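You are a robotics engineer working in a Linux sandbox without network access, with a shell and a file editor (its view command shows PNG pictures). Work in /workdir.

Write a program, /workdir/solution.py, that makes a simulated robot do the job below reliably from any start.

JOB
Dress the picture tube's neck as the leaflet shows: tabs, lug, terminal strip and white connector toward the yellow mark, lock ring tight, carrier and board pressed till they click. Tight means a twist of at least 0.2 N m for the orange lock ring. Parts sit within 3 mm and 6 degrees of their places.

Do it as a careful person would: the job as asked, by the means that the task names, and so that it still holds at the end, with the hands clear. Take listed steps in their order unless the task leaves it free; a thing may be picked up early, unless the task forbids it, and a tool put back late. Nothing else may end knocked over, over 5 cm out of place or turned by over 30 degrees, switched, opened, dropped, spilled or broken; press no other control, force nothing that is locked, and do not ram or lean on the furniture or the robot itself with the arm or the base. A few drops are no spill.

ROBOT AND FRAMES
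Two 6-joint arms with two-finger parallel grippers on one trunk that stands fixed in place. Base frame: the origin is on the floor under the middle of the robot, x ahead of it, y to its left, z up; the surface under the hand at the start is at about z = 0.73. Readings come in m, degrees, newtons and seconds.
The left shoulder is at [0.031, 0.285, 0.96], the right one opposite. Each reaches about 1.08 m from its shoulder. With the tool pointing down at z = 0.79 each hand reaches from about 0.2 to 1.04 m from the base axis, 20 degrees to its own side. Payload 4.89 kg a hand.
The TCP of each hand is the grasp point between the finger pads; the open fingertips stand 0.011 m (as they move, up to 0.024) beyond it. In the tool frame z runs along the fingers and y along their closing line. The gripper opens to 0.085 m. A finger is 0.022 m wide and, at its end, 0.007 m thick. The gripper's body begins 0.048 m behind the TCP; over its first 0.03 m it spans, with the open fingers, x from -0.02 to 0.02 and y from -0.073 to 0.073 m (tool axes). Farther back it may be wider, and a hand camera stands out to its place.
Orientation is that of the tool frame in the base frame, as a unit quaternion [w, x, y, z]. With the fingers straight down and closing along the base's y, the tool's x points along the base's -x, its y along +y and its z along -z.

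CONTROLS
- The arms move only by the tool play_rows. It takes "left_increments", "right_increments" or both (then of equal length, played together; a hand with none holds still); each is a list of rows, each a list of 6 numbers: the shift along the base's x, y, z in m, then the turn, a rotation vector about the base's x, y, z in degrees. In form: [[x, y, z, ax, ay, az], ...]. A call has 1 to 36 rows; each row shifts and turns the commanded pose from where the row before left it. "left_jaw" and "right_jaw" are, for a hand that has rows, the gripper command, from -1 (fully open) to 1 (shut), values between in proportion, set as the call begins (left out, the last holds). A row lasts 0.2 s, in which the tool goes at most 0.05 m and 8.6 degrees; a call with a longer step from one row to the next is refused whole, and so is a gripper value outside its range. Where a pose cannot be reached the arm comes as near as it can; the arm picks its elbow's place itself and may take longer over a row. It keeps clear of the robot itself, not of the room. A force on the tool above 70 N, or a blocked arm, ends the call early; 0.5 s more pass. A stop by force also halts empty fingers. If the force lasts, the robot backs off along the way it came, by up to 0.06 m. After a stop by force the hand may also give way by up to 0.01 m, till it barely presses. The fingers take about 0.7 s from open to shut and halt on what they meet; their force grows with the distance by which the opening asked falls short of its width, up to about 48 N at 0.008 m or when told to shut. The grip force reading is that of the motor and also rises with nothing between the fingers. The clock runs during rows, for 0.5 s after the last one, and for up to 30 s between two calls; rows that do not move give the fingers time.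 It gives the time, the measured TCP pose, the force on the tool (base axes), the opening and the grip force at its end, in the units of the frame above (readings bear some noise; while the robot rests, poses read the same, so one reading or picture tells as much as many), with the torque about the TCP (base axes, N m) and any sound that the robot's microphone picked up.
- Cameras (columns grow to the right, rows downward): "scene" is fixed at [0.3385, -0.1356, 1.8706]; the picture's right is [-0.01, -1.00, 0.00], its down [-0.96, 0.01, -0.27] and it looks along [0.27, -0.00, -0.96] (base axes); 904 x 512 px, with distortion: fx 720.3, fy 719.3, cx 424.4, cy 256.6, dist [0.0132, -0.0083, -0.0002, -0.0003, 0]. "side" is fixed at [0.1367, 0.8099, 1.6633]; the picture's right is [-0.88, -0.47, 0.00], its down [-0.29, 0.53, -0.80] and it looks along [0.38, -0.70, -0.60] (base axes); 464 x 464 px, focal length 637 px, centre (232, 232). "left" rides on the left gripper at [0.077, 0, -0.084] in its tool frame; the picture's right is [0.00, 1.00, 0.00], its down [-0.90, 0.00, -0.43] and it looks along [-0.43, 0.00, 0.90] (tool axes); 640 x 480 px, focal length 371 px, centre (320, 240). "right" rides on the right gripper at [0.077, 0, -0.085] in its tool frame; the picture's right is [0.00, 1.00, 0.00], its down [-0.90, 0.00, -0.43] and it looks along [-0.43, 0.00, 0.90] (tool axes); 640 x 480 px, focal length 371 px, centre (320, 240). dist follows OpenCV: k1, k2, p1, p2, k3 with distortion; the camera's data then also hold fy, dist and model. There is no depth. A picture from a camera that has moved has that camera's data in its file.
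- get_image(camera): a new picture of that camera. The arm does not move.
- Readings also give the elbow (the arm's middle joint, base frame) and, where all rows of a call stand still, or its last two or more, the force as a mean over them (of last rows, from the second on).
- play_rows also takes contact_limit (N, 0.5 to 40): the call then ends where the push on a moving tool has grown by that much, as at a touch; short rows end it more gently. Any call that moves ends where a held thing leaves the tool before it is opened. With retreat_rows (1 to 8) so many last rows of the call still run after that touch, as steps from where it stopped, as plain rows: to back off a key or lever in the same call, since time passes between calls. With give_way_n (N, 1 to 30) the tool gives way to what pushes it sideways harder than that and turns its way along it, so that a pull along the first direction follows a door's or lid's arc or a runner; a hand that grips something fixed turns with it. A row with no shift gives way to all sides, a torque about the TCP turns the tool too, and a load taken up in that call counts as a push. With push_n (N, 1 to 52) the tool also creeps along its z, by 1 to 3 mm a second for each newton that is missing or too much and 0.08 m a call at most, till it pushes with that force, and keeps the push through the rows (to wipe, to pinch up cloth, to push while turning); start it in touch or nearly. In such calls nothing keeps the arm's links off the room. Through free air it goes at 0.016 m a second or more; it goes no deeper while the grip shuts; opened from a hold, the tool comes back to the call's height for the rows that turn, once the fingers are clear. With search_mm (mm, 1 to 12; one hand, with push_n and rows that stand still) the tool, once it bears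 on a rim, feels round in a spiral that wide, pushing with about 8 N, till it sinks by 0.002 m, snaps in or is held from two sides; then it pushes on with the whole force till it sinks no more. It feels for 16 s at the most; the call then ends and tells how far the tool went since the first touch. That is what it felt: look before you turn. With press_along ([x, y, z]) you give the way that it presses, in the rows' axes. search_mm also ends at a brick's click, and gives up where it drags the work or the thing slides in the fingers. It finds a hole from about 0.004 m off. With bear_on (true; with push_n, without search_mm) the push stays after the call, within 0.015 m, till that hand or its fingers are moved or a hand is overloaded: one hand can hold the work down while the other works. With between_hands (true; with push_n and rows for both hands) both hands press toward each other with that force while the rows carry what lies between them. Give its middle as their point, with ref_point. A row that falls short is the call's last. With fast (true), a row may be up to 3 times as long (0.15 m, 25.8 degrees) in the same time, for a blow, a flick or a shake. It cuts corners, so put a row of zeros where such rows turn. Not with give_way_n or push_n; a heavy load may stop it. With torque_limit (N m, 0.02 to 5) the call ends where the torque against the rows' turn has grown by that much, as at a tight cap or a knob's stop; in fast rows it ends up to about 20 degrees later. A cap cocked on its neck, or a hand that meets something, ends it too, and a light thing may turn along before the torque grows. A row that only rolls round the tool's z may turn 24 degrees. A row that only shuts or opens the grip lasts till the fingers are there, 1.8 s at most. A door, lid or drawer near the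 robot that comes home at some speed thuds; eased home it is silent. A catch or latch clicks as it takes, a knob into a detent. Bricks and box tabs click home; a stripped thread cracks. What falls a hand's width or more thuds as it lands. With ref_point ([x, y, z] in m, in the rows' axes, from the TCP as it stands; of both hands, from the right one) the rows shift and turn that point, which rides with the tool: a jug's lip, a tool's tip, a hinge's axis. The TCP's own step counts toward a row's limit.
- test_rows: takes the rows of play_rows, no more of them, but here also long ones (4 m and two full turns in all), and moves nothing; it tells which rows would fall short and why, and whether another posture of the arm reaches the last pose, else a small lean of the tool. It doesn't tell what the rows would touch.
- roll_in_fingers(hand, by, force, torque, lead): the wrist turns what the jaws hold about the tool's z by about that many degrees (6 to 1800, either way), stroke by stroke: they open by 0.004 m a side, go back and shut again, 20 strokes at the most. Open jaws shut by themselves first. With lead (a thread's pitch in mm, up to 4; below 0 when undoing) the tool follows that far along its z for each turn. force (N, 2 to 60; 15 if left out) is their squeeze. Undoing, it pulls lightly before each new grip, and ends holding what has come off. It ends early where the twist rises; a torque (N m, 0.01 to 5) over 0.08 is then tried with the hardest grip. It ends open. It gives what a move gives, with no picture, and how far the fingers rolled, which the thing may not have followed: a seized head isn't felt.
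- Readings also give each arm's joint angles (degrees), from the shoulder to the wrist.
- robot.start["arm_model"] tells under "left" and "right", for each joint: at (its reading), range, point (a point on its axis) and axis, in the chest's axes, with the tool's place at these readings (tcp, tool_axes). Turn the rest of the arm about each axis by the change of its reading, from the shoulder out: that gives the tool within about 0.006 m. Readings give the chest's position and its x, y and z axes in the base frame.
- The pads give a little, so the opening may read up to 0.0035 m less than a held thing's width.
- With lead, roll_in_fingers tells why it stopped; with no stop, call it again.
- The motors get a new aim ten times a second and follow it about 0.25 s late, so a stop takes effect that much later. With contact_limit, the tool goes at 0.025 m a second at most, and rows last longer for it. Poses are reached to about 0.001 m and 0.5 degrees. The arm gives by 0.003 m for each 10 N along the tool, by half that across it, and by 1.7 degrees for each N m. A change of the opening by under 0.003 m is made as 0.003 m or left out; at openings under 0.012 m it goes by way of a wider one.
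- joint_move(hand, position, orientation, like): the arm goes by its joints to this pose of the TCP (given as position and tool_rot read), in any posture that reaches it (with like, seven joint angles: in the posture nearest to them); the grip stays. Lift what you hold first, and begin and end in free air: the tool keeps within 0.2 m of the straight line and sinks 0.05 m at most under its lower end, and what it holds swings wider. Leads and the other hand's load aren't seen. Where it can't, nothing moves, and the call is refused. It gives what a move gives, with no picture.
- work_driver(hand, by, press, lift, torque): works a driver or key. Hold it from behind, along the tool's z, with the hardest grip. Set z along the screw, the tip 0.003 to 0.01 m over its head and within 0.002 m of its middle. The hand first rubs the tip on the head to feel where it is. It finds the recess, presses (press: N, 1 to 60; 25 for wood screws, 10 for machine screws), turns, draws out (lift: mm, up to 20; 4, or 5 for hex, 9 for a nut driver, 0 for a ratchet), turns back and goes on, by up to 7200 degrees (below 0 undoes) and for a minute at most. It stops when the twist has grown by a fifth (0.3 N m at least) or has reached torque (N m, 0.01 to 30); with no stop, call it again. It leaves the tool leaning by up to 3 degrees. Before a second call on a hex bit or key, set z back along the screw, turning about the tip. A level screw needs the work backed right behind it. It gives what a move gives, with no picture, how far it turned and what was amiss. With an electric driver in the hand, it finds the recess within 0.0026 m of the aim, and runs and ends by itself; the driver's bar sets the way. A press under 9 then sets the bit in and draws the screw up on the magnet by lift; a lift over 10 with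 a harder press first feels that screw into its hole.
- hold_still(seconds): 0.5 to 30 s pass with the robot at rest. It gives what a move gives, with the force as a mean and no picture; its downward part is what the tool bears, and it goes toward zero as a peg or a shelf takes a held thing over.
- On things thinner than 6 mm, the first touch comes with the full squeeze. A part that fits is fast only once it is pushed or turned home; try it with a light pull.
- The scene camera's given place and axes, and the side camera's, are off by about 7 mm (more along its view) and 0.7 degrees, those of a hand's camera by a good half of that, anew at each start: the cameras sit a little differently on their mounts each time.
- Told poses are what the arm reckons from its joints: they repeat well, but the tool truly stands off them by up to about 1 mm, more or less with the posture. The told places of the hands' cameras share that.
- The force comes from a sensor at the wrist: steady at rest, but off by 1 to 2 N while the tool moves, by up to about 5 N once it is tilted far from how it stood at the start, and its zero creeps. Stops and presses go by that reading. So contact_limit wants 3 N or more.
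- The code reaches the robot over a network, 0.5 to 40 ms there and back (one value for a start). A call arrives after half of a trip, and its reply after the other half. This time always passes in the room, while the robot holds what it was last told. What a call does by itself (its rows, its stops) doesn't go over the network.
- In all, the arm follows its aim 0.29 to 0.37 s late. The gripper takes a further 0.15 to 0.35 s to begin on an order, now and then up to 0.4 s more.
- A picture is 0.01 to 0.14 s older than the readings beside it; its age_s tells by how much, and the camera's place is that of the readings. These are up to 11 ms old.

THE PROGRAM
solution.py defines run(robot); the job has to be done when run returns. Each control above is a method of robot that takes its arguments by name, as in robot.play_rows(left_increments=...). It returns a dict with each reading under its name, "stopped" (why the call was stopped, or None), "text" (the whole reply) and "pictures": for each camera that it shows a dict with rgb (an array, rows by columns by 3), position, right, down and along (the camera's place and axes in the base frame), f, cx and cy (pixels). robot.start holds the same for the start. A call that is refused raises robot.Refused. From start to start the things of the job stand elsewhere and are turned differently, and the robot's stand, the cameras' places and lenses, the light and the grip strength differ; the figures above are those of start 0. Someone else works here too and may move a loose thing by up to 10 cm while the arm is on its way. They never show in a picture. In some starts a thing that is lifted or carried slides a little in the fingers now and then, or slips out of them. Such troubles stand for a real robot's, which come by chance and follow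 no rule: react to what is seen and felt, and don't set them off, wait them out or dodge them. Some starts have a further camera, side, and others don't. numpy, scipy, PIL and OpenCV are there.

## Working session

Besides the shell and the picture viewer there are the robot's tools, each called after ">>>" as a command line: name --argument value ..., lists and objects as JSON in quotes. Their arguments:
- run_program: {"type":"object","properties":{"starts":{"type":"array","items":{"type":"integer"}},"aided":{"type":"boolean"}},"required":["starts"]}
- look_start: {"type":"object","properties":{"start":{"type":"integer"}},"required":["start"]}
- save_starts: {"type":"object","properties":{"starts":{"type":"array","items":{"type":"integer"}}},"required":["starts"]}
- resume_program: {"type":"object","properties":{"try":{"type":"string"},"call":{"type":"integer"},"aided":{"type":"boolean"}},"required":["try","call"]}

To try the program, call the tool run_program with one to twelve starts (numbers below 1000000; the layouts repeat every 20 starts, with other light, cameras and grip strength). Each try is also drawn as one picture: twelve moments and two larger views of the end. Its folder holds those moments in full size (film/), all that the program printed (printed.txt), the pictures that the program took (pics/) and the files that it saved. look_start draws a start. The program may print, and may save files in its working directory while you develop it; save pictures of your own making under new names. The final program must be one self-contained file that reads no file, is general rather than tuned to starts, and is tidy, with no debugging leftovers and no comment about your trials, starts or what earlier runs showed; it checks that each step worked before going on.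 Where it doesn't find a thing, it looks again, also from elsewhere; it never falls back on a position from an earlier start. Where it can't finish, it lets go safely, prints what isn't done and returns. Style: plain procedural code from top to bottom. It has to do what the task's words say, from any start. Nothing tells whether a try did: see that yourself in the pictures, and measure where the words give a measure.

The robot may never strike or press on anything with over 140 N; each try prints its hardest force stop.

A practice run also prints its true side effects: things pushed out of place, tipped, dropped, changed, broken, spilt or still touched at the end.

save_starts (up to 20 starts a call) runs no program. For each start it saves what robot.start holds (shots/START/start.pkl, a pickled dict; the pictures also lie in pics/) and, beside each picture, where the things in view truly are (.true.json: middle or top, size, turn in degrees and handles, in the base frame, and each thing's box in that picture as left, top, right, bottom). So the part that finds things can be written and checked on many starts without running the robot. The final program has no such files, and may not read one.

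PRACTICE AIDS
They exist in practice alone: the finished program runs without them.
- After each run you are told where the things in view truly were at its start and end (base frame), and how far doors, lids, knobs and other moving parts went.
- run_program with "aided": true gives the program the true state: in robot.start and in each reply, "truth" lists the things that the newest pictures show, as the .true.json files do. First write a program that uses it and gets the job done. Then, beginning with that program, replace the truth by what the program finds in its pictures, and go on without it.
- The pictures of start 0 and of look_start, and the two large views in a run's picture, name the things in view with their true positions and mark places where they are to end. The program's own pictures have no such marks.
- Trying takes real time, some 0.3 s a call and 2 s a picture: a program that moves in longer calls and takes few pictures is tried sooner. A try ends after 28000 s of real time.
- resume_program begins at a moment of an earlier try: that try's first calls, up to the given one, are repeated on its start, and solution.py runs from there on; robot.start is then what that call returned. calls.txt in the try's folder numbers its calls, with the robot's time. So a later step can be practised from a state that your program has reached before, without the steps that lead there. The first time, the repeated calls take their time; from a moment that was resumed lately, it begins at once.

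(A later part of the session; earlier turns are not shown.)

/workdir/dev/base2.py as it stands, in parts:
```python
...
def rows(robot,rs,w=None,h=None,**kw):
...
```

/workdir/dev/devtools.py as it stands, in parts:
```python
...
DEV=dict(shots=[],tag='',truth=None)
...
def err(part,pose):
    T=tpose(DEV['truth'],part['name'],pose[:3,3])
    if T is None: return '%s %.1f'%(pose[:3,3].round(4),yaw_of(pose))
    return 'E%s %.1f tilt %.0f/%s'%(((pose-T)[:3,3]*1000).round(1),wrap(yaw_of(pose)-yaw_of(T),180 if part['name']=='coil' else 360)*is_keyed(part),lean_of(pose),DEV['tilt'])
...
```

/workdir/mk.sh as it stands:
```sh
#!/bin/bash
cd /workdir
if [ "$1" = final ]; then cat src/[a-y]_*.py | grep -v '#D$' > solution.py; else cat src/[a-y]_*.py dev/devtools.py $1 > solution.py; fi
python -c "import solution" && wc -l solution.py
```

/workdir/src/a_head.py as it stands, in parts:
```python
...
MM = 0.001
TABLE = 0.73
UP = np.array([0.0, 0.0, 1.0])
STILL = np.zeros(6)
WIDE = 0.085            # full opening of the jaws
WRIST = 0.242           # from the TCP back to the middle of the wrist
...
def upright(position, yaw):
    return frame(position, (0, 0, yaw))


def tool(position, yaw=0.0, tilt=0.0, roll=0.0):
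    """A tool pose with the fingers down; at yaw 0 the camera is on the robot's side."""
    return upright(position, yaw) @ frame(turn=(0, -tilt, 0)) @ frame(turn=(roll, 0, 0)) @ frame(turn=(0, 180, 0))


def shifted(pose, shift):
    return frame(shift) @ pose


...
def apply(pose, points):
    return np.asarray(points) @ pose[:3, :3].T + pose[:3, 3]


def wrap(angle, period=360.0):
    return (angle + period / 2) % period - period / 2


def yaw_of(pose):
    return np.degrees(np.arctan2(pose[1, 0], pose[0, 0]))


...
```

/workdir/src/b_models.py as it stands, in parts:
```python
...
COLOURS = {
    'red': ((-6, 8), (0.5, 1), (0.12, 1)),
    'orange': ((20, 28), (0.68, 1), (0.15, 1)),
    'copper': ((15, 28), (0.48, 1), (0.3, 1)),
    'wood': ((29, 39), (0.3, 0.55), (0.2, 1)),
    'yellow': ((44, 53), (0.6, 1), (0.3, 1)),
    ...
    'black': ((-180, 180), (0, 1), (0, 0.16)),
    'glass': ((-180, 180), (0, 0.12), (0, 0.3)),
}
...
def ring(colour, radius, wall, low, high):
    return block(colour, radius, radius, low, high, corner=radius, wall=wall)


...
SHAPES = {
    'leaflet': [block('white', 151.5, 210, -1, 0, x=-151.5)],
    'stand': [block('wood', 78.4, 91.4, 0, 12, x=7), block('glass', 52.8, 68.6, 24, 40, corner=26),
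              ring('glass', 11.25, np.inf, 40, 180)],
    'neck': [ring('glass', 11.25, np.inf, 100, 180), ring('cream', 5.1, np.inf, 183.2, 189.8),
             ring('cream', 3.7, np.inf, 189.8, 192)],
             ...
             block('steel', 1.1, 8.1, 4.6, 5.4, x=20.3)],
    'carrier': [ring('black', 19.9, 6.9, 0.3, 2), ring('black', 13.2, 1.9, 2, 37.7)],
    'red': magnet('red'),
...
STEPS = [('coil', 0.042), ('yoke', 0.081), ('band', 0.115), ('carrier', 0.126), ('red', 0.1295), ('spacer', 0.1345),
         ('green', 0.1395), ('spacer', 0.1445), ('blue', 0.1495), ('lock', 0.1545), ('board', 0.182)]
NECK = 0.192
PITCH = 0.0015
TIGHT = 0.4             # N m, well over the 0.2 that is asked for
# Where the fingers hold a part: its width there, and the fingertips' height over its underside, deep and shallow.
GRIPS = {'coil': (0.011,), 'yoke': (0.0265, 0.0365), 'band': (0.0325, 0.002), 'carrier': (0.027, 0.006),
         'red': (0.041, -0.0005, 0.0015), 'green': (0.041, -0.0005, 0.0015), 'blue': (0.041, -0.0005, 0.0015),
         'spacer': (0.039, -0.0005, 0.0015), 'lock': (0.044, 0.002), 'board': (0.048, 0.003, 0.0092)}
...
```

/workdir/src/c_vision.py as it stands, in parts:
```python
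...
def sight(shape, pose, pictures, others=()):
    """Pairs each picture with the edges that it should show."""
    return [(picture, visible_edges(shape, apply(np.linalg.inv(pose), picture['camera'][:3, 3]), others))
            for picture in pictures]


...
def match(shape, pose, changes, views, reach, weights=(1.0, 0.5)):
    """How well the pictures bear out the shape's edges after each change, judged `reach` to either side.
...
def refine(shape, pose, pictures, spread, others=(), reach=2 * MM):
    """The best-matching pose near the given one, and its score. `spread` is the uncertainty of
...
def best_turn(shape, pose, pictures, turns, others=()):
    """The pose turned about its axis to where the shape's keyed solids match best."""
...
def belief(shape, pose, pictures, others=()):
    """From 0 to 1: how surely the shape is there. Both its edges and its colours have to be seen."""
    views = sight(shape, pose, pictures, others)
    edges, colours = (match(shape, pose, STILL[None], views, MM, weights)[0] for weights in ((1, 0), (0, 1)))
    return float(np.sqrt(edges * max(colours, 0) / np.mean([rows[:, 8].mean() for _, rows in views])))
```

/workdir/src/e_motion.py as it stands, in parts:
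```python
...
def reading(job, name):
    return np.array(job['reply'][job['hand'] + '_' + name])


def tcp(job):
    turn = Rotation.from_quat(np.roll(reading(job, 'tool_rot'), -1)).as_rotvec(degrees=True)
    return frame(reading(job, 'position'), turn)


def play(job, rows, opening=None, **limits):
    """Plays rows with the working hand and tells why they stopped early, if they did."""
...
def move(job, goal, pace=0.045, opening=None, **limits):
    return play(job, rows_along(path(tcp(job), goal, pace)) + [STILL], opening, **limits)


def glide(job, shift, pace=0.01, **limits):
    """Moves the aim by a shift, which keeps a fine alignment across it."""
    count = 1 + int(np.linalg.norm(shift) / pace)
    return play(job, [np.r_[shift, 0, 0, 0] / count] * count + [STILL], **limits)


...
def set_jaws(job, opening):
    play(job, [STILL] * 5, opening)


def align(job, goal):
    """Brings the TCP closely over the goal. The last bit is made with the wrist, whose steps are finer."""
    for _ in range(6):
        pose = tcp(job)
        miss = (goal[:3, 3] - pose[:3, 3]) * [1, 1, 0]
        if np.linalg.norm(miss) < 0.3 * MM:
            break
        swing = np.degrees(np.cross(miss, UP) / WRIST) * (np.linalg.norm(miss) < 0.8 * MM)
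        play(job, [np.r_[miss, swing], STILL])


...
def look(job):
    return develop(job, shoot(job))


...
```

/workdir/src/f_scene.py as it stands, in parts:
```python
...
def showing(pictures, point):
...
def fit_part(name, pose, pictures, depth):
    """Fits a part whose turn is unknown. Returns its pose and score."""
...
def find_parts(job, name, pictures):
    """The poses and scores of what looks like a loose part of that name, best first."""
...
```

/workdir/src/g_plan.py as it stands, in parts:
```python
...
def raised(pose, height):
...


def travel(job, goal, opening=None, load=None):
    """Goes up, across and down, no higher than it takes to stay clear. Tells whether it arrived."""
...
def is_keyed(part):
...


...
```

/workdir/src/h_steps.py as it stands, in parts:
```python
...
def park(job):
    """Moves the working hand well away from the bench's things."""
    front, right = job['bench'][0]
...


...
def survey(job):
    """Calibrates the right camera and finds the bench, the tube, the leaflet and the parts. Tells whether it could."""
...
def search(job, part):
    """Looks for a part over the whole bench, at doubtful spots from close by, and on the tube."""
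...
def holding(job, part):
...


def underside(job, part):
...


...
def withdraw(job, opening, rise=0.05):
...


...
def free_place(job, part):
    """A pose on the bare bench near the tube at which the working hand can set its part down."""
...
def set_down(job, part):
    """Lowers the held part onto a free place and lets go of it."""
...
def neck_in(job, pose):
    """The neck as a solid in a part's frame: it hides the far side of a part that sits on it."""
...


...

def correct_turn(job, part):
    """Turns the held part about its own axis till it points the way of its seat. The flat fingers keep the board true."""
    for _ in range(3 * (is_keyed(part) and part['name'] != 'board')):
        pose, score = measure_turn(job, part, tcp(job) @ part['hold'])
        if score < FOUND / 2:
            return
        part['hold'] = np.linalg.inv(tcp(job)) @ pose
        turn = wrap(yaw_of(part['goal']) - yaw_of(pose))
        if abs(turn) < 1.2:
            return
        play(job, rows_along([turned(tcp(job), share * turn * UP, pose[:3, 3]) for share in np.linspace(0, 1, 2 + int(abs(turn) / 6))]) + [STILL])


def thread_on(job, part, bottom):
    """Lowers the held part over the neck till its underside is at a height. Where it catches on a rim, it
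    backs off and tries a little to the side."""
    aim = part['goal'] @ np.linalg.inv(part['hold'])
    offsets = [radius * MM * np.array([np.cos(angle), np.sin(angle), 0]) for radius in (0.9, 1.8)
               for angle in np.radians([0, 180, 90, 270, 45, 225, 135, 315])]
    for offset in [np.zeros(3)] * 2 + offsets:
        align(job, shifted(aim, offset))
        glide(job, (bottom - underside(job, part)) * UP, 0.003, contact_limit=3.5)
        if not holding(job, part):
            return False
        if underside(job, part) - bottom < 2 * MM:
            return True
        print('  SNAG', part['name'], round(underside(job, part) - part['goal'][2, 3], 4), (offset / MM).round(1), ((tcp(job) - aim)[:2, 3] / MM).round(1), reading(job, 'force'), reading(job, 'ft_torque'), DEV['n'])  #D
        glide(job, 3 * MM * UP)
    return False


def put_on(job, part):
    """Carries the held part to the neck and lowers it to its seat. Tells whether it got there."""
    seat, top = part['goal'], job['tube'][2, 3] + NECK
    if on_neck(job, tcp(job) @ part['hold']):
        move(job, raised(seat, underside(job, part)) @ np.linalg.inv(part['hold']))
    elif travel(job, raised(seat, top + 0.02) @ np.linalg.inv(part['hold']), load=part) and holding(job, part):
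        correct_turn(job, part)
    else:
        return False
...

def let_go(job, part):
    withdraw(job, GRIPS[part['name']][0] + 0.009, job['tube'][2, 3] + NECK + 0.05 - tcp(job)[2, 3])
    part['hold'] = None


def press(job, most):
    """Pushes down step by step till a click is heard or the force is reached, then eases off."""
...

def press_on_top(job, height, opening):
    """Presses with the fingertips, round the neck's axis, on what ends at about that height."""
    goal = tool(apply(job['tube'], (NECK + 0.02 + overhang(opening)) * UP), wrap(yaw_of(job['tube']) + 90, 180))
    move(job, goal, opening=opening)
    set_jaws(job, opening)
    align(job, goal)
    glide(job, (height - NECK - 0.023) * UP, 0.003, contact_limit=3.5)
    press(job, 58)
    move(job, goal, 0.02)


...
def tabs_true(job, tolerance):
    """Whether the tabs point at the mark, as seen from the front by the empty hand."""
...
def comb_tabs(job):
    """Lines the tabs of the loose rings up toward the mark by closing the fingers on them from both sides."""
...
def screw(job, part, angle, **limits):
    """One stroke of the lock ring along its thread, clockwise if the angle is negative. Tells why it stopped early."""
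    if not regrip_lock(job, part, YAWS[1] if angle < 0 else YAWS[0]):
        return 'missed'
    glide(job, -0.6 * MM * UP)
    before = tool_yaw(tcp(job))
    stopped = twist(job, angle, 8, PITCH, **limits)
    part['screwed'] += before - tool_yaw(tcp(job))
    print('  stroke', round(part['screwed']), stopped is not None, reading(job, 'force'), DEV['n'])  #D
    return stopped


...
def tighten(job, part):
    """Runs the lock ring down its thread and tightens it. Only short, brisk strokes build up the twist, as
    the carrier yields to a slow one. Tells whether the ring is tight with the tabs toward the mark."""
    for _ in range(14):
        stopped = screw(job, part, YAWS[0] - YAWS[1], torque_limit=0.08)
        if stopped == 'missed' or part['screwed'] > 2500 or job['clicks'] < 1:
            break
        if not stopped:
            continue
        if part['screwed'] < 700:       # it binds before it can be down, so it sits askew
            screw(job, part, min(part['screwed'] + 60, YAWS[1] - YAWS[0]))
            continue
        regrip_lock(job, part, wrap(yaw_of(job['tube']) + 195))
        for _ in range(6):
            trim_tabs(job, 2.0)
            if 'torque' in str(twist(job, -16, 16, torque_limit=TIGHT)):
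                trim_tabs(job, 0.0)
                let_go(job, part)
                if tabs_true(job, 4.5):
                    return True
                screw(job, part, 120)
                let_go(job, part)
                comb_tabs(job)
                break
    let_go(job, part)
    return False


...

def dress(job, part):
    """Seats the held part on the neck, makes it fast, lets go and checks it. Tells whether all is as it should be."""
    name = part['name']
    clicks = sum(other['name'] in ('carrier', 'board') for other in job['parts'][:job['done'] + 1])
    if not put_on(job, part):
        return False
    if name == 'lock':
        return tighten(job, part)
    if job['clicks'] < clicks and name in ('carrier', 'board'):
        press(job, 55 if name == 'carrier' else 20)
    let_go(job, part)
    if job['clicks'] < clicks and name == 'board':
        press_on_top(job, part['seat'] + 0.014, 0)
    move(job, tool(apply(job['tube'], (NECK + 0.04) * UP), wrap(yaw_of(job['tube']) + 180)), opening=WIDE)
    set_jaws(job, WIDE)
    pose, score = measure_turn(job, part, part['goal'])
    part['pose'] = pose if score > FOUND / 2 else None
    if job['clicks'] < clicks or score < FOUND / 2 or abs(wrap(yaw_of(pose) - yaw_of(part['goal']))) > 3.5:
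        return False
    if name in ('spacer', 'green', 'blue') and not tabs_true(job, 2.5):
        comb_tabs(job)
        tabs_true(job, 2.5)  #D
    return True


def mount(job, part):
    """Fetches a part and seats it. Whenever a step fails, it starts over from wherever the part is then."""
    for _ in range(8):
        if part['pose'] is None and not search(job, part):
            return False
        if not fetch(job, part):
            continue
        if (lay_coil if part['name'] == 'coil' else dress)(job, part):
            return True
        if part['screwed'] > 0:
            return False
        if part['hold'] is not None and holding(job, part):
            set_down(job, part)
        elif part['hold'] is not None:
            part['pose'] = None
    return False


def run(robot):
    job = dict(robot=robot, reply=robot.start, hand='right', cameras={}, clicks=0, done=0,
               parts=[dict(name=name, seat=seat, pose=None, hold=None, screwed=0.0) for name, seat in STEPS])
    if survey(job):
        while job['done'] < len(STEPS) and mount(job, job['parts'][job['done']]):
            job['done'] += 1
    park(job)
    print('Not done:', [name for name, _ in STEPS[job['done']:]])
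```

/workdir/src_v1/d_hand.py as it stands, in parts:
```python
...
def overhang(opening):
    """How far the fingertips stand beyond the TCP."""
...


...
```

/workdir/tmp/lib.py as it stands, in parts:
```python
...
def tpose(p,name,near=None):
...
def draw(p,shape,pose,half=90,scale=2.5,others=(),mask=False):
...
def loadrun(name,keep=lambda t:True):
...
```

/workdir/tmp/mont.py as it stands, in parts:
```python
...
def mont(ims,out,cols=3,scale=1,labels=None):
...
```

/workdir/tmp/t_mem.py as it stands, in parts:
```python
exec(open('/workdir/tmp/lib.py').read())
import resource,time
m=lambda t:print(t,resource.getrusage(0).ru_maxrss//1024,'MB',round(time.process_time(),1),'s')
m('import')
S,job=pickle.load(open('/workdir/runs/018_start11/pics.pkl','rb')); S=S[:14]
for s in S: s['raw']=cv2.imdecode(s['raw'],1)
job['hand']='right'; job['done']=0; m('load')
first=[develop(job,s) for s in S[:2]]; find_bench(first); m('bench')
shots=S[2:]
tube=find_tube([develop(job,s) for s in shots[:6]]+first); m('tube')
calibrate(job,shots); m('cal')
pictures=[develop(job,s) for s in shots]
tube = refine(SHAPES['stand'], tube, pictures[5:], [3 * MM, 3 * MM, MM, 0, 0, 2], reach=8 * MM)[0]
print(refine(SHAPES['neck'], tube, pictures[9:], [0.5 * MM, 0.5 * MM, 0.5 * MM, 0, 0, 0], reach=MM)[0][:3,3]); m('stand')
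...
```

```bash
cd /workdir; grep -h -E "SNAG|down " runs/020_start1/printed.txt | head -24 | cut -c1-150; echo; grep -h -E "SNAG" runs/020_start14/printed.txt | head -24 | cut -c1-150; for s in 2 4 8 12 17 18; do echo $s; grep -h SNAG runs/020_start$s/printed.txt | cut -c1-120 | head -6; done
```

```text
  coil down 0.0071 [-0.1  0.3 -0.1]
  SNAG yoke 0.0442 [0. 0. 0.] [-0.5  0.4] [-0.2 -0.5 -1.4] [-0.04 -0.01  0.  ] 105
  SNAG yoke 0.0448 [0. 0. 0.] [-0.1 -0.1] [-1.  -0.3 -1. ] [ 0.06 -0.04 -0.02] 109
  SNAG yoke 0.0475 [0.9 0.  0. ] [0.2 0. ] [-0.6 -0.4 -1.3] [0.08 0.06 0.01] 117
  SNAG yoke 0.0474 [-0.9  0.   0. ] [-0.7  0.1] [ 0.4 -0.6 -1.3] [ 0.1  -0.08  0.01] 121
  SNAG yoke 0.0479 [0.  0.9 0. ] [0.1 0.4] [-1.4 -4.7 -1.3] [ 0.02  0.04 -0.01] 127
  SNAG yoke 0.0478 [-0.  -0.9  0. ] [ 0.1 -0.3] [-2.4  3.9 -1.4] [0.11 0.03 0.01] 135
  SNAG yoke 0.0499 [0.6 0.6 0. ] [0.1 0.5] [-4.4 -3.2 -1.7] [ 0.05  0.04 -0.01] 143
  SNAG yoke 0.0484 [-0.6 -0.6  0. ] [-0.4 -0.5] [ 0.7  3.  -1.6] [ 0.12 -0.03  0.01] 151
  SNAG yoke 0.0432 [-0.6  0.6  0. ] [-0.7  0.3] [ 0.6 -1.  -1. ] [ 0.12 -0.08  0.  ] 156
  SNAG yoke 0.0435 [ 0.6 -0.6  0. ] [ 0.1 -0.1] [ 0.   0.5 -2.1] [ 0.1   0.02 -0.01] 164
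  SNAG yoke 0.0341 [1.8 0.  0. ] [ 5.1 -0.3] [-0.6 -0.2 -1.3] [0.1  0.04 0.  ] 172
  SNAG yoke 0.0387 [-1.8  0.   0. ] [-1.9  0. ] [ 0.7 -0.3 -1.2] [0.08 0.   0.01] 177
  SNAG yoke 0.0401 [0.  1.8 0. ] [-1.   0.9] [-1.6 -3.  -0.5] [ 0.03 -0.03  0.  ] 185
  SNAG yoke 0.0433 [-0.  -1.8  0. ] [-0.7 -0.4] [-0.5  1.2 -0.7] [0.07 0.   0.  ] 193
  down yoke 4.0 [-18.9 -13.6   0.6]
  down band 5.4 [ 0.  -0.2  0.5]
  down carrier 0.3 [0.  0.  1.4]
  down red 1.3 [0.4 0.1 1.1]
  down spacer 3.5 [ 0.4 -0.4  0.7]
  down green -0.1 [ 0.  -0.6  1.2]
  SNAG spacer 0.0184 [0. 0. 0.] [0.6 0.1] [-0.2 -0.5  0. ] [ 0.09 -0.02  0.  ] 443
  down spacer 2.6 [-0.2 -0.6  1. ]
  down blue 1.8 [ 0.2 -0.3  1.7]

  SNAG carrier 0.0528 [0. 0. 0.] [0.3 0.3] [0.2 0.  0.2] [-0.03  0.03  0.01] 211
  SNAG carrier 0.035 [0. 0. 0.] [0.  0.3] [-0.3  0.2  0.1] [-0.04 -0.03  0.  ] 213
  SNAG carrier 0.0341 [0.9 0.  0. ] [ 1.  -0.2] [-0.7  0.1 -0.4] [-0.02 -0.06 -0.02] 217
  SNAG carrier 0.0369 [-0.9  0.   0. ] [-0.3  0.1] [ 0.9  0.  -0.6] [-0.06  0.03 -0.01] 225
  SNAG carrier 0.0387 [0.  0.9 0. ] [0.3 0.1] [-1.8 -5.9 -2.6] [-0.21  0.04  0.01] 233
  SNAG carrier 0.041 [-0.  -0.9  0. ] [ 0.2 -0.6] [-0.1  1.  -0.6] [-0.01  0.07 -0.01] 240
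  SNAG carrier 0.0439 [0.6 0.6 0. ] [0.5 0.1] [-1.  -1.3  0. ] [ 0.01 -0.01  0.  ] 248
  SNAG carrier 0.0461 [-0.6 -0.6  0. ] [-0.1 -0.7] [ 5.8  1.5 -2. ] [ 0.   -0.13 -0.02] 256
  SNAG carrier 0.0495 [-0.6  0.6  0. ] [-0.4  0.2] [ 0.1 -0.7 -0.2] [ 0.    0.   -0.01] 264
  SNAG carrier 0.0514 [ 0.6 -0.6  0. ] [ 0.2 -0.2] [-1.8  4.7 -0.8] [ 0.04 -0.02  0.  ] 272
  SNAG carrier 0.0534 [1.8 0.  0. ] [0.8 0.1] [-0.4  0.8  0.1] [-0.12 -0.02 -0.02] 280
  SNAG carrier 0.0536 [-1.8  0.   0. ] [-1.2  0.6] [0.2 0.  0.3] [ 0.01 -0.14  0.  ] 288
  SNAG carrier 0.0537 [0.  1.8 0. ] [0.8 1.7] [-1.  -0.7  1.4] [-0.01  0.04 -0.01] 296
  SNAG carrier 0.0543 [-0.  -1.8  0. ] [ 0.2 -1.1] [-1.   2.   0.8] [ 0.03 -0.07 -0.01] 304
  SNAG carrier 0.0535 [1.3 1.3 0. ] [1.  1.4] [-0.9 -0.1  0. ] [-0.05 -0.03  0.  ] 307
  SNAG carrier 0.0538 [-1.3 -1.3  0. ] [-0.9 -0.6] [0.  1.1 0.5] [ 0.   -0.01 -0.02] 315
  SNAG carrier 0.0534 [-1.3  1.3  0. ] [-0.4  1.4] [-0.4 -0.3  0.5] [-0.11 -0.05 -0.01] 323
  SNAG carrier 0.0539 [ 1.3 -1.3  0. ] [ 1.4 -0.3] [-0.2  0.5  1.1] [0.   0.07 0.  ] 331
  SNAG red 0.0322 [0. 0. 0.] [ 0.4 -0. ] [ 1.7  0.5 -0.4] [-0.1   0.04 -0.03] 416
2
  SNAG yoke 0.0071 [0. 0. 0.] [ 0.2 -0. ] [ 0.4 -0.1 -0.9] [0.02 0.05 0.02] 111
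4
8
  SNAG spacer 0.0182 [0. 0. 0.] [0.7 0. ] [ 0.  -0.3 -0.3] [0.06 0.03 0.  ] 344
12
17
  SNAG carrier 0.0272 [0. 0. 0.] [-0.5  0. ] [-0.1  0.5  0.3] [ 0.    0.01 -0.02] 181
18
  SNAG yoke 0.0712 [0. 0. 0.] [ 0.  -0.2] [-0.2  0.9 -1. ] [ 0.   -0.04 -0.01] 121
  SNAG carrier 0.0538 [0. 0. 0.] [-0.1  0.5] [-0.8 -0.1  1.3] [-0.05 -0.07  0.  ] 191
  SNAG spacer 0.0273 [0. 0. 0.] [0.4 0.3] [ 0.6 -0.5  0.1] [0.07 0.1  0.01] 278
```

```bash
cd /workdir; cat tmp/t_turn.py; cat tmp/lib.py; ls runs | tr '\n' ' '; cat runs/01[5-9]*/printed.txt runs/020*/printed.txt | grep -E "^  turn" | python -c "
import sys,re,numpy as np
R={}
for l in sys.stdin:
    m=re.search(r'turn (\w+) (\S+) seen.*E\[([^\]]+)\] (\S+)',l)
    if m: R.setdefault(m[1],[]).append([float(m[2]),*map(float,m[3].split()),float(m[4])])
for k,v in R.items():
    v=np.array(v); print(k,len(v),'mean',v.mean(0).round(1),'max',np.abs(v).max(0), 'n big turn',(np.abs(v[:,0])>4).sum())
"
```

```text
exec(open('/workdir/tmp/lib.py').read())
def A(shape,pose,pictures,others):
    body = [solid for solid in shape if solid is shape[0] or not solid['keyed']]
    seen = refine(body, pose, pictures, [0, 0, MM, 0, 0, 1], others, MM)[0]
    seen = best_turn(shape, seen, pictures, range(-36, 37, 12), others)
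    return refine(shape, seen, pictures, [0.3 * MM, 0.3 * MM, 0.3 * MM, 0, 0, 1], others, 0.5 * MM)[0]
def B(shape,pose,pictures,others):
    fits=[refine(shape,best_turn(shape, shifted(pose,dz*MM*UP), pictures, range(-24, 25, 12), others),pictures,[.4*MM,.4*MM,0,0,0,1],others,.5*MM) for dz in (-3,-1,1)]
    return max(fits,key=lambda f:f[1])[0]
def C(shape,pose,pictures,others):
    seen=best_turn(shape, pose, pictures, range(-24, 25, 12), others)
    return refine(shape,seen,pictures,[.5*MM,.5*MM,0,0,0,1.5],others,MM)[0]
rng=np.random.default_rng(1); R={}
for r in sorted(glob.glob('/workdir/runs/020_*'))+['018_start3','018_start7','018_start11']:
    P,job=loadrun(r.split('/')[-1],lambda t:'measure_turn' in t and t.split()[0]==sys.argv[1])
    for p in P:
        n=sys.argv[1]; T=tpose(p,n)
        if T is None: continue
        g=shifted(T,rng.normal(size=3)*MM*[.4,.4,1.2])@upright((0,0,0),rng.uniform(-13,13))
        for f in (A,B,C):
            s=f(SHAPES[n],g,[p],neck_in(job,g))
            k='end' if 'dress/measure' in p['tag'] else 'high' if T[2,3]>.92 else 'low'
            R.setdefault((k,f.__name__),[]).append(wrap(yaw_of(s)-yaw_of(T)))
for k in sorted(R): print(sys.argv[1],k,' '.join('%.1f'%x for x in R[k]))
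import pickle,sys,glob
sys.path.insert(0,'/workdir/tmp')
from mont import mont
for _f in sorted(glob.glob('/workdir/src/[a-y]_*.py')): exec(compile(open(_f).read(),_f,'exec'))
STARTS=(1,2,3,4,5,7,8,9,11,14,15,18)
def whitegain(rgb):
    px=rgb[::2,::2].reshape(-1,3).astype(float); px=px[px.max(1)<250]
    px=px[px.min(1)>=np.percentile(px.min(1),96)]
    w=np.median(px,0); return w.mean()/w
def conv(p,gain):
    C=np.eye(4); C[:3,:3]=np.array([p['right'],p['down'],p['along']]).T; C[:3,3]=p['position']
    T=np.eye(4); T[:3,:3]=p['R']; T[:3,3]=p['tcp']
    q=dict(camera=C,f=p['f'],centre=np.array([319.5,239.5]),tag=p['tag'],truth=p.get('truth'),tool=T,raw=p['rgb'])
    q['rgb']=cv2.GaussianBlur((p['rgb']*gain/255).astype(np.float32),(0,0),.6)
    free=np.zeros((480,640),np.uint8); free[2:-2,2:-2]=1
    b=finger_balls(p.get('w',.085)); W=apply(T,b[:,:3]); d=apply(np.linalg.inv(C),W)[:,2]
    for uv,r in zip(project(q,W),b[:,3]*q['f']/d): cv2.circle(free,tuple(int(x) for x in uv),int(r*1.2),0,-1)
    q['free']=free>0; q['tone']=np.log(q['rgb']+.1); q['tone'][free==0]=np.nan
    return q
def load(s,keep=lambda t:True):
    P=pickle.load(open(f'/workdir/data/{s}.pkl','rb')); g=whitegain(P[1]['rgb'])
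    return [conv(p,g) for p in P if keep(p['tag'])]
OFF={'band':.0036,'red':.0066,'green':.0066,'blue':.0066}
HT=dict(coil=.01,yoke=.044,band=.008,carrier=.038,red=.005,green=.005,blue=.005,spacer=.005,lock=.01,board=.021)
def tpose(p,name,near=None):
    key={'green':'green mag'}.get(name,name)
    c=[t for t in p['truth'] if key in t['name']]
    if not c: return None
    near=p['tool'][:3,3] if near is None else near
    t=min(c,key=lambda t:np.linalg.norm(np.array(t['centre'])-near))
    return upright(t['centre'],t['yaw']-90)@frame((-OFF.get(name,0),0,-HT[name]/2))
def draw(p,shape,pose,half=90,scale=2.5,others=(),mask=False):
    e=sight(shape,pose,[p],others)[0][1]; uv=project(p,apply(pose,e[:,:3]))
    c=np.clip(uv.mean(0),0,[640,480]).astype(int)-half
    raw=p['raw'] if 'raw' in p else np.clip(p['rgb']*255,0,255).astype(np.uint8)
    if mask: raw=raw.copy(); raw[~p['free'],2]=120
    im=cv2.warpAffine(raw,np.array([[scale,0,-c[0]*scale],[0,scale,-c[1]*scale]],float),(int(2*half*scale),)*2,flags=cv2.INTER_CUBIC)
    for (u,v),k in zip((uv-c)*scale,e[:,8]): cv2.circle(im,(int(u*16),int(v*16)),12,(255,0,255) if k else (0,255,255),-1,cv2.LINE_AA,4)
    return im
def loadrun(name,keep=lambda t:True):
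    S,job=pickle.load(open(f'/workdir/runs/{name}/pics.pkl','rb')); out=[]
    for s in S:
        if not keep(s['tag']): continue
        s['raw']=cv2.imdecode(s['raw'],1); job['hand']=s['hand']; out.append(develop(job,s))
    return out,job
002_start0 003_start0 004_start0 005_start0 006_start0 007_start0 008_start0 009_start0 010_start0 011_start0 012_start0 013_start3 014_start1 014_start11 014_start14 014_start15 014_start18 014_start2 014_start3 014_start4 014_start5 014_start7 014_start8 014_start9 015_start0 015_start2 015_start9 016_start0 016_start12 017_start0 017_start12 018_start11 018_start12 018_start3 018_start7 020_start1 020_start12 020_start14 020_start17 020_start18 020_start2 020_start4 020_start8 yoke 45 mean [ 0.1  0.1  0.2  0.3 -0.5] max [31.6  1.   1.   1.6 31.1] n big turn 4
band 43 mean [ 0.1 -0.1  0.2  0.3  0.4] max [2.9 0.9 1.9 1.7 2.8] n big turn 0
red 44 mean [ 0.4 -0.1 -0.   0.5 -0.3] max [7.6 0.9 1.1 2.1 1.8] n big turn 2
green 42 mean [ 0.2  0.1  0.  -0.2 -0.3] max [1.8 1.4 1.2 1.6 1.6] n big turn 0
blue 41 mean [ 0.4  0.1  0.2  0.5 -0.3] max [8.9 0.9 1.2 2.3 1.4] n big turn 1
carrier 12 mean [ 0.   0.   0.2 -0.1  0. ] max [0.  0.7 0.8 0.9 0. ] n big turn 0
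spacer 24 mean [ 0.   0.   0.  -0.1  0. ] max [0.  0.7 0.9 0.9 0. ] n big turn 0
lock 11 mean [ 0.  -0.3  0.3 -1.2  0. ] max [0.  0.3 0.6 2.1 0. ] n big turn 0
board 11 mean [-0.   0.   0.2  0.4 -0. ] max [0.5 0.7 0.8 1.2 0.6] n big turn 0
```

```bash
cd /workdir; python - <<'E'
s=open('tmp/t_turn.py').read()
s=s.replace("for f in (A,B,C):","for f in (B,):").replace("range(-24, 25, 12), others),pictures,[.4","range(-48, 49, 12), others),pictures,[.4")
open('tmp/t_turn2.py','w').write(s)
E
(python tmp/t_turn2.py yoke > tmp/o1.txt & python tmp/t_turn2.py band > tmp/o2.txt & python tmp/t_turn2.py board > tmp/o3.txt & python tmp/t_turn2.py green > tmp/o4.txt ; wait); cat tmp/o[1-4].txt; nproc; free -m
```

```text
yoke ('end', 'B') 0.3 0.5 0.8 -0.1 0.1 -0.2 0.1 -0.2 0.7 0.8 -0.3
yoke ('high', 'B') 0.2 -0.2 0.6 0.4 0.2 0.1 0.2 -0.5 0.2 0.6 0.3 0.3
yoke ('low', 'B') 0.6 -0.4 -35.2 0.4 0.2 -0.0 0.4 0.5 -0.2 -0.3 0.3 0.9 -0.1 -0.3 0.5
band ('end', 'B') 0.9 -3.7 0.9 0.1 -1.6 2.8 1.9 -1.3 -0.0 -0.8 -0.8
band ('high', 'B') 0.7 0.5 -0.0 0.2 -0.4 0.2 1.0 -0.7 -0.3 -0.3 -0.7 0.8 -0.1 1.5
band ('low', 'B') 1.1 0.9 0.2 0.3 0.6 1.0 0.6 -0.8 -0.5 -0.1 0.4
board ('end', 'B') 0.6 0.0 -0.2 0.2 -0.0 0.1 0.0 -0.1 0.3 -0.3 -0.2
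green ('end', 'B') 0.3 -0.8 0.8 0.4 -0.1 -0.0 -0.3 0.4 -0.7 0.3 0.2
green ('high', 'B') -1.3 -0.8 -0.1 -0.2 0.3 -0.2 -0.5 -1.2 -1.8 -0.5 -0.9 -1.2
green ('low', 'B') 0.2 -0.4 -0.3 0.3 -0.2 -0.4 -0.5 -0.1 -0.6 0.2 0.0 -0.6
2
               total        used        free      shared  buff/cache   available
Mem:            3984         383        3348          13         482        3601
Swap:              0           0           0
```

```bash
cd /workdir; cp -r src src_v2; cat > tmp/t_bel.py <<'E'
exec(open('/workdir/tmp/lib.py').read())
def belief2(shape, pose, pictures, others=()):
    views = [(picture, rows[rows[:, 8] > 0]) for picture, rows in sight(shape, pose, pictures, others)]
    edges, colours = (match(shape, pose, STILL[None], views, MM, weights)[0] for weights in ((1, 0), (0, 1)))
    return float(np.sqrt(edges * max(colours, 0)))
FOUND=2
for r in sys.argv[1:]:
    P,job=loadrun(r,lambda t:'overview' in t); P=P[:6]; job['done']=0
    allp=dict(truth=[t for p in P for t in p['truth']],tool=np.eye(4))
    out=[]
    for n in ('coil','yoke','band','carrier','red','green','blue','spacer','lock','board'):
        res=[]
        for pose,score in find_parts(job,n,P):
            T=tpose(allp,n,pose[:3,3]); ok=T is not None and np.linalg.norm((T-pose)[:2,3])<.008
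            views = showing(P, apply(pose, SHAPES[n][0]['high'] * UP))
            views = sorted(views, key=lambda view: np.linalg.norm(view['camera'][:3, 3] - pose[:3, 3]))[:3]
            res.append((ok,score,belief2(SHAPES[n],pose,views) if views else 0))
        res=np.array(res+[(0,0,0)]); t=res[res[:,0]>0]; f=res[res[:,0]==0]
        out.append('%s %s|%s'%(n[:3],'%.0f>%.0f'%tuple(100*t[:,1:].min(0)) if len(t) else '--','%.0f>%.0f'%tuple(100*f[:,1:].max(0))))
    print(r[4:],' '.join(out),flush=True)
E
(python tmp/t_bel.py 020_start1 020_start2 020_start4 020_start8 018_start3 018_start7 > tmp/o1.txt 2>&1 & python tmp/t_bel.py 020_start12 020_start14 020_start17 020_start18 018_start11 > tmp/o2.txt 2>&1; wait); cat tmp/o[12].txt
```

```text
start1 coi 50>51|12>12 yok 41>42|6>6 ban 56>57|37>37 car 36>37|23>25 red 56>57|22>22 gre 44>43|21>20 blu 62>63|24>24 spa 72>72|34>33 loc 57>57|10>10 boa 53>52|18>18
start2 coi 50>51|13>10 yok 42>43|3>3 ban 70>70|36>36 car 35>34|19>19 red 60>60|23>22 gre 37>37|19>19 blu 60>60|24>24 spa 74>73|38>37 loc 59>58|17>17 boa 56>55|13>13
start4 coi 52>52|13>13 yok 46>47|6>6 ban 69>70|35>36 car 40>41|22>23 red 62>62|24>23 gre 47>47|23>23 blu 67>68|25>25 spa 75>75|36>35 loc 58>58|10>9 boa 50>49|18>18
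start8 coi 43>43|14>15 yok 40>41|7>7 ban 72>73|35>36 car 53>53|22>23 red 62>63|24>24 gre 51>51|23>23 blu 68>69|26>26 spa 77>76|36>35 loc 61>60|17>18 boa 48>47|19>19
start3 coi 53>54|12>12 yok 46>47|5>5 ban 71>72|36>36 car 41>41|23>24 red 63>64|24>24 gre 48>47|22>22 blu 67>68|25>25 spa 75>75|38>38 loc 60>59|10>9 boa 56>55|17>17
start7 coi 53>54|14>15 yok 41>42|7>7 ban 75>76|36>36 car 48>49|22>23 red 66>66|25>26 gre 49>49|27>28 blu 69>70|26>25 spa 76>75|38>37 loc 60>59|17>18 boa 51>51|18>17
start12 coi 53>54|12>9 yok 47>48|6>4 ban 70>71|35>36 car 36>37|16>15 red 63>64|24>23 gre 49>49|25>26 blu 68>68|26>25 spa 76>76|39>38 loc 61>60|23>23 boa 42>43|18>17
start14 coi 47>48|13>14 yok 42>44|6>6 ban 63>64|35>35 car 26>26|13>15 red 57>59|22>22 gre 42>41|20>20 blu 62>63|24>24 spa 74>74|37>36 loc 58>58|8>8 boa 45>44|17>16
start17 coi 60>60|21>21 yok 44>44|5>6 ban 76>77|35>35 car 50>50|26>27 red 66>66|25>24 gre 52>52|24>23 blu 70>71|26>26 spa 77>76|40>39 loc 60>59|17>25 boa 51>49|19>18
start18 coi 48>48|13>14 yok 42>43|6>7 ban 59>60|35>36 car 32>33|22>23 red 56>56|22>21 gre 43>42|21>20 blu 61>62|25>24 spa 72>72|36>35 loc 56>56|10>10 boa 55>53|17>16
start11 coi 45>45|9>8 yok 38>40|6>7 ban 57>58|35>36 car 36>37|23>23 red 56>56|22>21 gre 43>43|21>20 blu 61>62|24>24 spa 72>72|35>34 loc 58>57|18>25 boa 40>39|17>17
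```

```bash
cd /workdir; cat > tmp/t_car.py <<'E'
exec(open('/workdir/tmp/lib.py').read())
ims=[]
for r in ('020_start14','020_start18','020_start2','020_start8'):
    P,job=loadrun(r,lambda t:'overview' in t); P=P[:6]; job['done']=0
    allp=dict(truth=[t for p in P for t in p['truth']],tool=np.eye(4)); T=tpose(allp,'carrier')
    views = sorted(showing(P,T[:3,3]), key=lambda view: np.linalg.norm(view['camera'][:3, 3] - T[:3, 3]))[:3]
    pose,s=fit_part('carrier',T,views,1.5*MM)
    out=[]
    for v in (.16,.2,.24,.28):
        COLOURS['black']=((-180,180),(0,1),(0,v))
        for p in P: p.pop('black',None); p.pop('stacked',None)
        out.append(round(belief(SHAPES['carrier'],pose,views),2))
    print(r,T[:3,3],out)
    for p in views: ims.append(draw(p,SHAPES['carrier'],pose,half=35,scale=2.4))
mont(ims,6,'tmp/m.png')
E
cat tmp/mont.py | head -12; python tmp/t_car.py
```

```text
import sys,pickle,numpy as np,cv2
def mont(ims,out,cols=3,scale=1,labels=None):
    ims=[cv2.resize(np.ascontiguousarray(i),None,fx=scale,fy=scale,interpolation=cv2.INTER_CUBIC if scale>1 else cv2.INTER_AREA) for i in ims]
    h=max(i.shape[0] for i in ims);w=max(i.shape[1] for i in ims)
    rows=-(-len(ims)//cols)
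    W=np.zeros((rows*h,cols*w,3),np.uint8)
    for k,i in enumerate(ims):
        if i.ndim==2: i=np.dstack([i]*3)
        i=np.ascontiguousarray(i).astype(np.uint8)
        if labels: cv2.putText(i,str(labels[k]),(3,14),0,0.5,(255,255,0),1)
        W[k//cols*h:k//cols*h+i.shape[0],k%cols*w:k%cols*w+i.shape[1]]=i
    cv2.imwrite(out,W[...,::-1])
020_start14 [0.681 0.103 0.752] [0.25, 0.33, 0.41, 0.48]
020_start18 [0.681 0.103 0.752] [0.24, 0.37, 0.49, 0.54]
020_start2 [0.681 0.103 0.752] [0.32, 0.42, 0.51, 0.56]
020_start8 [0.631 0.053 0.752] [0.51, 0.58, 0.58, 0.54]Traceback (most recent call last):
  File "/workdir/tmp/t_car.py", line 15, in <module>
    mont(ims,6,'tmp/m.png')
    ~~~~^^^^^^^^^^^^^^^^^^^
  File "/workdir/tmp/mont.py", line 5, in mont
    rows=-(-len(ims)//cols)
           ~~~~~~~~~^^~~~~
TypeError: unsupported operand type(s) for //: 'int' and 'str'
```

```bash
cd /workdir; cat > tmp/t_car.py <<'E'
exec(open('/workdir/tmp/lib.py').read())
FOUND=2
for r in sys.argv[1:]:
    P,job=loadrun(r,lambda t:'overview' in t); P=P[:6]; job['done']=0
    Q,_=loadrun(r,lambda t:t.split()[0]=='carrier' and 'inspect' in t); Q=Q[:2]
    allp=dict(truth=[t for p in P for t in p['truth']],tool=np.eye(4)); T=tpose(allp,'carrier')
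    out=[]
    for s,v in ((1,.16),(1,.23),(.12,.25),(.18,.25),(.12,.3)):
        COLOURS['black']=((-180,180),(0,s),(0,v))
        for p in P+Q: p.pop('black',None); p.pop('stacked',None)
        res=np.array([(np.linalg.norm((T-pose)[:2,3])<.008,score) for pose,score in find_parts(job,'carrier',P)]+[(0,0),(1,0)])
        q=refine(SHAPES['carrier'],shifted(T,(.001,-.001,.001)),Q,[2*MM,2*MM,2*MM,0,0,2],reach=4*MM)[0]
        out.append('%.0f|%.0f %.0f%s'%(100*res[res[:,0]>0,1].max(),100*res[res[:,0]==0,1].max(),100*belief(SHAPES['carrier'],q,Q),str(((q-T)[:3,3]/MM).round(1).tolist()).replace(' ','')))
    print(r[9:],'  '.join(out),flush=True)
E
(python tmp/t_car.py 020_start1 020_start2 020_start4 020_start8 018_start3 018_start7 > tmp/o1.txt 2>&1 & python tmp/t_car.py 020_start12 020_start14 020_start17 020_start18 018_start11 > tmp/o2.txt 2>&1; wait); cat tmp/o[12].txt
```

```text
1 36|23 65[0.5,0.2,-1.3]  51|23 62[0.2,0.6,-0.6]  40|15 61[0.9,0.1,-2.0]  46|22 66[0.9,0.3,-1.5]  43|16 61[0.9,0.1,-2.3]
2 35|19 53[-0.4,0.3,0.7]  49|19 58[-0.2,0.3,0.5]  32|14 51[-0.3,0.4,0.6]  37|14 58[-0.3,0.3,0.5]  39|14 52[-0.3,0.3,0.7]
4 40|22 59[0.3,0.5,0.5]  58|25 59[0.3,0.5,0.7]  43|15 60[0.4,0.6,0.3]  48|15 63[0.3,0.6,0.5]  46|14 59[0.3,0.6,0.4]
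8 53|22 62[0.1,0.2,0.8]  59|23 60[-0.0,0.2,1.0]  48|18 63[0.1,0.3,0.5]  53|18 66[0.1,0.3,0.7]  48|18 62[0.1,0.2,0.7]
3 41|23 58[-0.7,0.6,1.7]  56|26 59[-0.7,0.7,1.7]  42|13 63[-0.6,0.7,1.3]  47|15 66[-0.6,0.7,1.5]  47|13 62[-0.6,0.7,1.5]
7 48|22 66[-0.1,-0.1,0.7]  61|21 65[-0.2,-0.0,0.9]  45|15 62[0.1,-0.0,0.3]  50|15 66[0.0,-0.1,0.6]  47|15 62[0.1,-0.1,0.5]
12 36|16 65[-0.2,-0.1,0.6]  54|25 67[-0.3,-0.1,0.8]  44|16 64[0.0,-0.1,0.0]  48|14 68[-0.0,-0.1,0.3]  50|16 65[0.0,-0.1,0.2]
14 26|13 53[0.3,0.2,-0.0]  43|24 63[0.2,0.2,0.3]  33|16 60[0.4,0.1,-0.3]  38|15 65[0.4,0.2,-0.3]  40|15 61[0.5,0.1,-0.4]
17 50|26 64[-0.1,-0.8,0.8]  60|24 62[-0.2,-0.7,1.0]  50|16 62[0.0,-0.7,0.4]  53|21 66[0.1,-0.8,0.4]  52|14 63[0.0,-0.8,0.4]
18 32|22 56[-0.2,1.0,1.5]  47|24 61[-0.1,1.0,1.2]  38|17 61[-0.1,1.1,0.9]  42|14 67[-0.0,1.2,0.9]  43|17 61[-0.1,1.1,1.1]
11 36|23 63[0.3,-0.0,-0.2]  51|24 63[0.0,0.1,0.6]  42|14 61[0.4,-0.1,-0.4]  47|14 66[0.4,0.0,-0.1]  45|14 61[0.4,-0.1,-0.3]
```

```bash
cd /workdir; python - <<'E'
import re
def sub(f,a,b):
    s=open(f).read(); assert s.count(a)==1,(f,a,s.count(a)); open(f,'w').write(s.replace(a,b))
def func(f,name,new):
    s=open(f).read(); m=re.search(r'^def %s\(.*?(?=^\n\n(def |# ---)|\Z)'%name,s,re.S|re.M); assert m,name
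    open(f,'w').write(s[:m.start()]+new.strip('\n')+'\n'+s[m.end():])
open('tmp/ed.py','w').write('''import re
def sub(f,a,b):
    s=open(f).read(); assert s.count(a)==1,(f,a,s.count(a)); open(f,'w').write(s.replace(a,b))
def func(f,name,new):
    s=open(f).read(); m=re.search(r'^def %s\\(.*?(?=^\\n\\n(def |# ---)|\\Z)'%name,s,re.S|re.M); assert m,name
    open(f,'w').write(s[:m.start()]+new.strip('\\n')+'\\n'+s[m.end():])
A,B,C,D,E,F,G,H=['/workdir/src/'+n+'.py' for n in 'a_head b_models c_vision d_hand e_motion f_scene g_plan h_steps'.split()]
''')
exec(open('tmp/ed.py').read())
sub(B,"    'glass': (","    'charcoal': ((-180, 180), (0, 1), (0, 0.23)),\n    'glass': (")
sub(B,"[ring('black', 19.9, 6.9, 0.3, 2), ring('black', 13.2, 1.9, 2, 37.7)]","[ring('charcoal', 19.9, 6.9, 0.3, 2), ring('charcoal', 13.2, 1.9, 2, 37.7)]")
sub(B,"NECK = 0.192\n","""# The height of a part's underside where its bore meets the rim that it has to pass.
RIMS = {'yoke': 0.153, 'band': 0.125, 'carrier': 0.18, 'red': 0.163, 'green': 0.163, 'blue': 0.163,
        'spacer': 0.163, 'lock': 0.163, 'board': 0.19}
NECK = 0.192            # height of the neck's tip
""")
sub(B,"PITCH = 0.0015\n","PITCH = 0.0015          # of the lock ring's thread\n")
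func(E,'align','''
def align(job, goal):
    """Brings the fingertips closely over their place at the goal. The last bit is made with the wrist, whose steps are finer."""
    for _ in range(6):
        miss = apply(goal - tcp(job), overhang(0) * UP) * [1, 1, 0]
        if np.linalg.norm(miss) < 0.3 * MM:
            break
        swing = np.degrees(np.cross(miss, UP) / WRIST) * (np.linalg.norm(miss) < 0.8 * MM)
        play(job, [np.r_[miss, swing], STILL])
''')
func(H,'measure_turn','''
def measure_turn(job, part, pose, span):
    """A part's pose at the neck with its turn measured in a new picture, and the belief that the part is there."""
    shape, pictures, others = SHAPES[part['name']], [look(job)], neck_in(job, pose)
    starts = [best_turn(shape, shifted(pose, rise * MM * UP), pictures, range(-span, span + 1, 12), others) for rise in (-3, -1, 1)]
    seen = max((refine(shape, start, pictures, [0.4 * MM, 0.4 * MM, 0, 0, 0, 1], others, 0.5 * MM) for start in starts),
               key=lambda result: result[1])[0]
    turn = wrap(yaw_of(seen) - yaw_of(pose)) * is_keyed(part)
    print('  turn', part['name'], round(turn, 1), 'seen', ((seen - pose)[:3, 3] / MM).round(1), 'belief', round(belief(shape, seen, pictures, others), 2), 'err', err(part, pose @ upright((0, 0, 0), turn)))  #D
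    return pose @ upright((0, 0, 0), turn), belief(shape, seen, pictures, others)
''')
sub(H,"def correct_turn(job, part):","def correct_turn(job, part, span):")
sub(H,"measure_turn(job, part, tcp(job) @ part['hold'])","measure_turn(job, part, tcp(job) @ part['hold'], span)")
func(H,'thread_on','''
def thread_on(job, part, bottom):
    """Lowers the held part over the neck till its underside is at a height. Where it catches on its rim, it
    backs off and tries a little to the side; past the rim, the neck guides it. Tells whether it got there."""
    rim = job['tube'][2, 3] + RIMS[part['name']]
    past = max(rim - 0.004, bottom + 0.002)
    offsets = [apply(upright((0, 0, 0), angle), (radius * MM, 0, 0)) for radius, count in ((0, 2), (0.7, 6), (0, 1), (1.3, 8), (2, 8))
               for angle in np.arange(count) * 360 / count]
    for offset in offsets:
        if underside(job, part) < past or not holding(job, part):
            break
        above = shifted(raised(part['goal'], rim + 0.004), offset) @ np.linalg.inv(part['hold'])
        if move(job, above, 0.005, contact_limit=6):
            print('  EARLY', part['name'], round(underside(job, part) - rim, 4), reading(job, 'force'))  #D
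            glide(job, 0.004 * UP)
            continue
        align(job, above)
        glide(job, (max(rim - 0.008, bottom) - underside(job, part)) * UP, 0.002, contact_limit=4)
        if underside(job, part) > past: print('  SNAG', part['name'], round(underside(job, part) - rim, 4), (offset / MM).round(1), ((tcp(job) - above)[:2, 3] / MM).round(1), reading(job, 'force'), DEV['n'])  #D
    for _ in range(6):
        if not bottom + MM < underside(job, part) < past:
            break
        glide(job, (bottom - underside(job, part)) * UP, 0.004, contact_limit=7)
        if job['reply']['stopped']: print('  DRAG', part['name'], round(underside(job, part) - bottom, 4), reading(job, 'force'))  #D
    return underside(job, part) < bottom + 0.003 and holding(job, part)
''')
sub(H,"""        correct_turn(job, part)
    else:""","""        correct_turn(job, part, 48)
    else:""")
sub(H,"""    correct_turn(job, part)
    glide(job, (lowest""","""    correct_turn(job, part, 12)
    glide(job, (lowest""")
func(H,'let_go','''
def let_go(job, part):
    withdraw(job, WIDE, job['tube'][2, 3] + NECK + 0.05 - tcp(job)[2, 3])
    part['hold'] = None
''')
func(H,'press_on_top','''
def press_on_board(job, part):
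    """Presses with the shut fingertips on the middle of the board."""
    goal = tool(apply(job['tube'], (part['seat'] + 0.03 + overhang(0)) * UP), wrap(yaw_of(job['tube']) + 90, 180))
    move(job, goal, opening=0)
    set_jaws(job, 0)
    align(job, goal)
    glide(job, -0.019 * UP, 0.003, contact_limit=3.5)
    press(job, 58)
    move(job, goal, 0.02)
    move(job, tool(goal[:3, 3], wrap(yaw_of(job['tube']) + 180)), opening=WIDE)
''')
func(H,'dress','''
def dress(job, part):
    """Seats the held part on the neck, makes it fast, lets go and checks it. Tells whether all is as it should be."""
    name = part['name']
    clicks = sum(other['name'] in ('carrier', 'board') for other in job['parts'][:job['done'] + 1])
    if not put_on(job, part):
        return False
    if name == 'lock':
        return tighten(job, part)
    if job['clicks'] < clicks and name in ('carrier', 'board'):
        press(job, 55 if name == 'carrier' else 20)
    if job['clicks'] < clicks and name == 'board':
        let_go(job, part)
        press_on_board(job, part)
    set_jaws(job, WIDE)
    pose, score = measure_turn(job, part, part['goal'], 12)
    let_go(job, part)
    part['pose'] = pose if score > FOUND / 2 else None
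    if job['clicks'] < clicks or score < FOUND / 2 or abs(wrap(yaw_of(pose) - yaw_of(part['goal']))) > 4.5:
        return False
    if name in ('spacer', 'green', 'blue') and not tabs_true(job, 2.5):
        comb_tabs(job)
        tabs_true(job, 2.5)  #D
    return True
''')
sub(H,"""        return 'missed'
    glide(job, -0.6""","""        return 'missed'
    if job['clicks'] < 1:       # the carrier has popped out of its catch
        press(job, 50)
    glide(job, -0.6""")
sub(H,"if stopped == 'missed' or part['screwed'] > 2500 or job['clicks'] < 1:","if stopped == 'missed' or part['screwed'] > 2500:")
sub(H,"                if tabs_true(job, 4.5):","                if job['clicks'] > 0 and tabs_true(job, 4.5):")
func(H,'run','''
def run(robot):
    job = dict(robot=robot, reply=robot.start, hand='right', cameras={}, clicks=0, done=0,
               parts=[dict(name=name, seat=seat, pose=None, hold=None, screwed=0.0) for name, seat in STEPS])
    try:
        if survey(job):
            while job['done'] < len(STEPS) and mount(job, job['parts'][job['done']]):
                job['done'] += 1
    except robot.Refused as refusal:
        print('A move was refused:', refusal)
        put_aside(job, job['parts'][job['done']])
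    park(job)
    undone = [name for name, _ in STEPS[job['done']:]]
    print('Not fitted as the leaflet shows: ' + ', '.join(undone) if undone else 'Done.')
''')
sub(H,"""        if part['hold'] is not None and holding(job, part):
            set_down(job, part)
        elif part['hold'] is not None:
            part['pose'] = None
""","""        put_aside(job, part)
""")
sub(H,"def mount(job, part):",'''def put_aside(job, part):
    """Empties the hand after a failed step. If the part has left the fingers, its place is unknown."""
    if part['hold'] is not None and holding(job, part):
        set_down(job, part)
    elif part['hold'] is not None:
        part['pose'] = None
    part['hold'] = None


def mount(job, part):''')
E
./mk.sh; grep -n "def set_down" -A12 src/h_steps.py | head -5
```

```text
1468 solution.py
231:def set_down(job, part):
232-    """Lowers the held part onto a free place and lets go of it."""
233-    pose = free_place(job, part)
234-    part['pose'] = None
235-    if travel(job, shifted(pose, 0.015 * UP) @ np.linalg.inv(part['hold']), load=part) and holding(job, part):
```

```bash
cd /workdir; python - <<'E'
exec(open('tmp/ed.py').read())
func(H,'set_down','''
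def set_down(job, part):
    """Lowers the held part onto a free place and lets go of it."""
    travel(job, shifted(free_place(job, part), 0.015 * UP) @ np.linalg.inv(part['hold']), load=part)
    part['pose'] = None
    if holding(job, part):
        glide(job, (TABLE - 0.003 - underside(job, part)) * UP, 0.003, contact_limit=4)
        part['pose'] = tcp(job) @ part['hold']
    withdraw(job, GRIPS[part['name']][0] + 0.012)
    part['hold'] = None
''')
E
./mk.sh
```

```text
1469 solution.py
```

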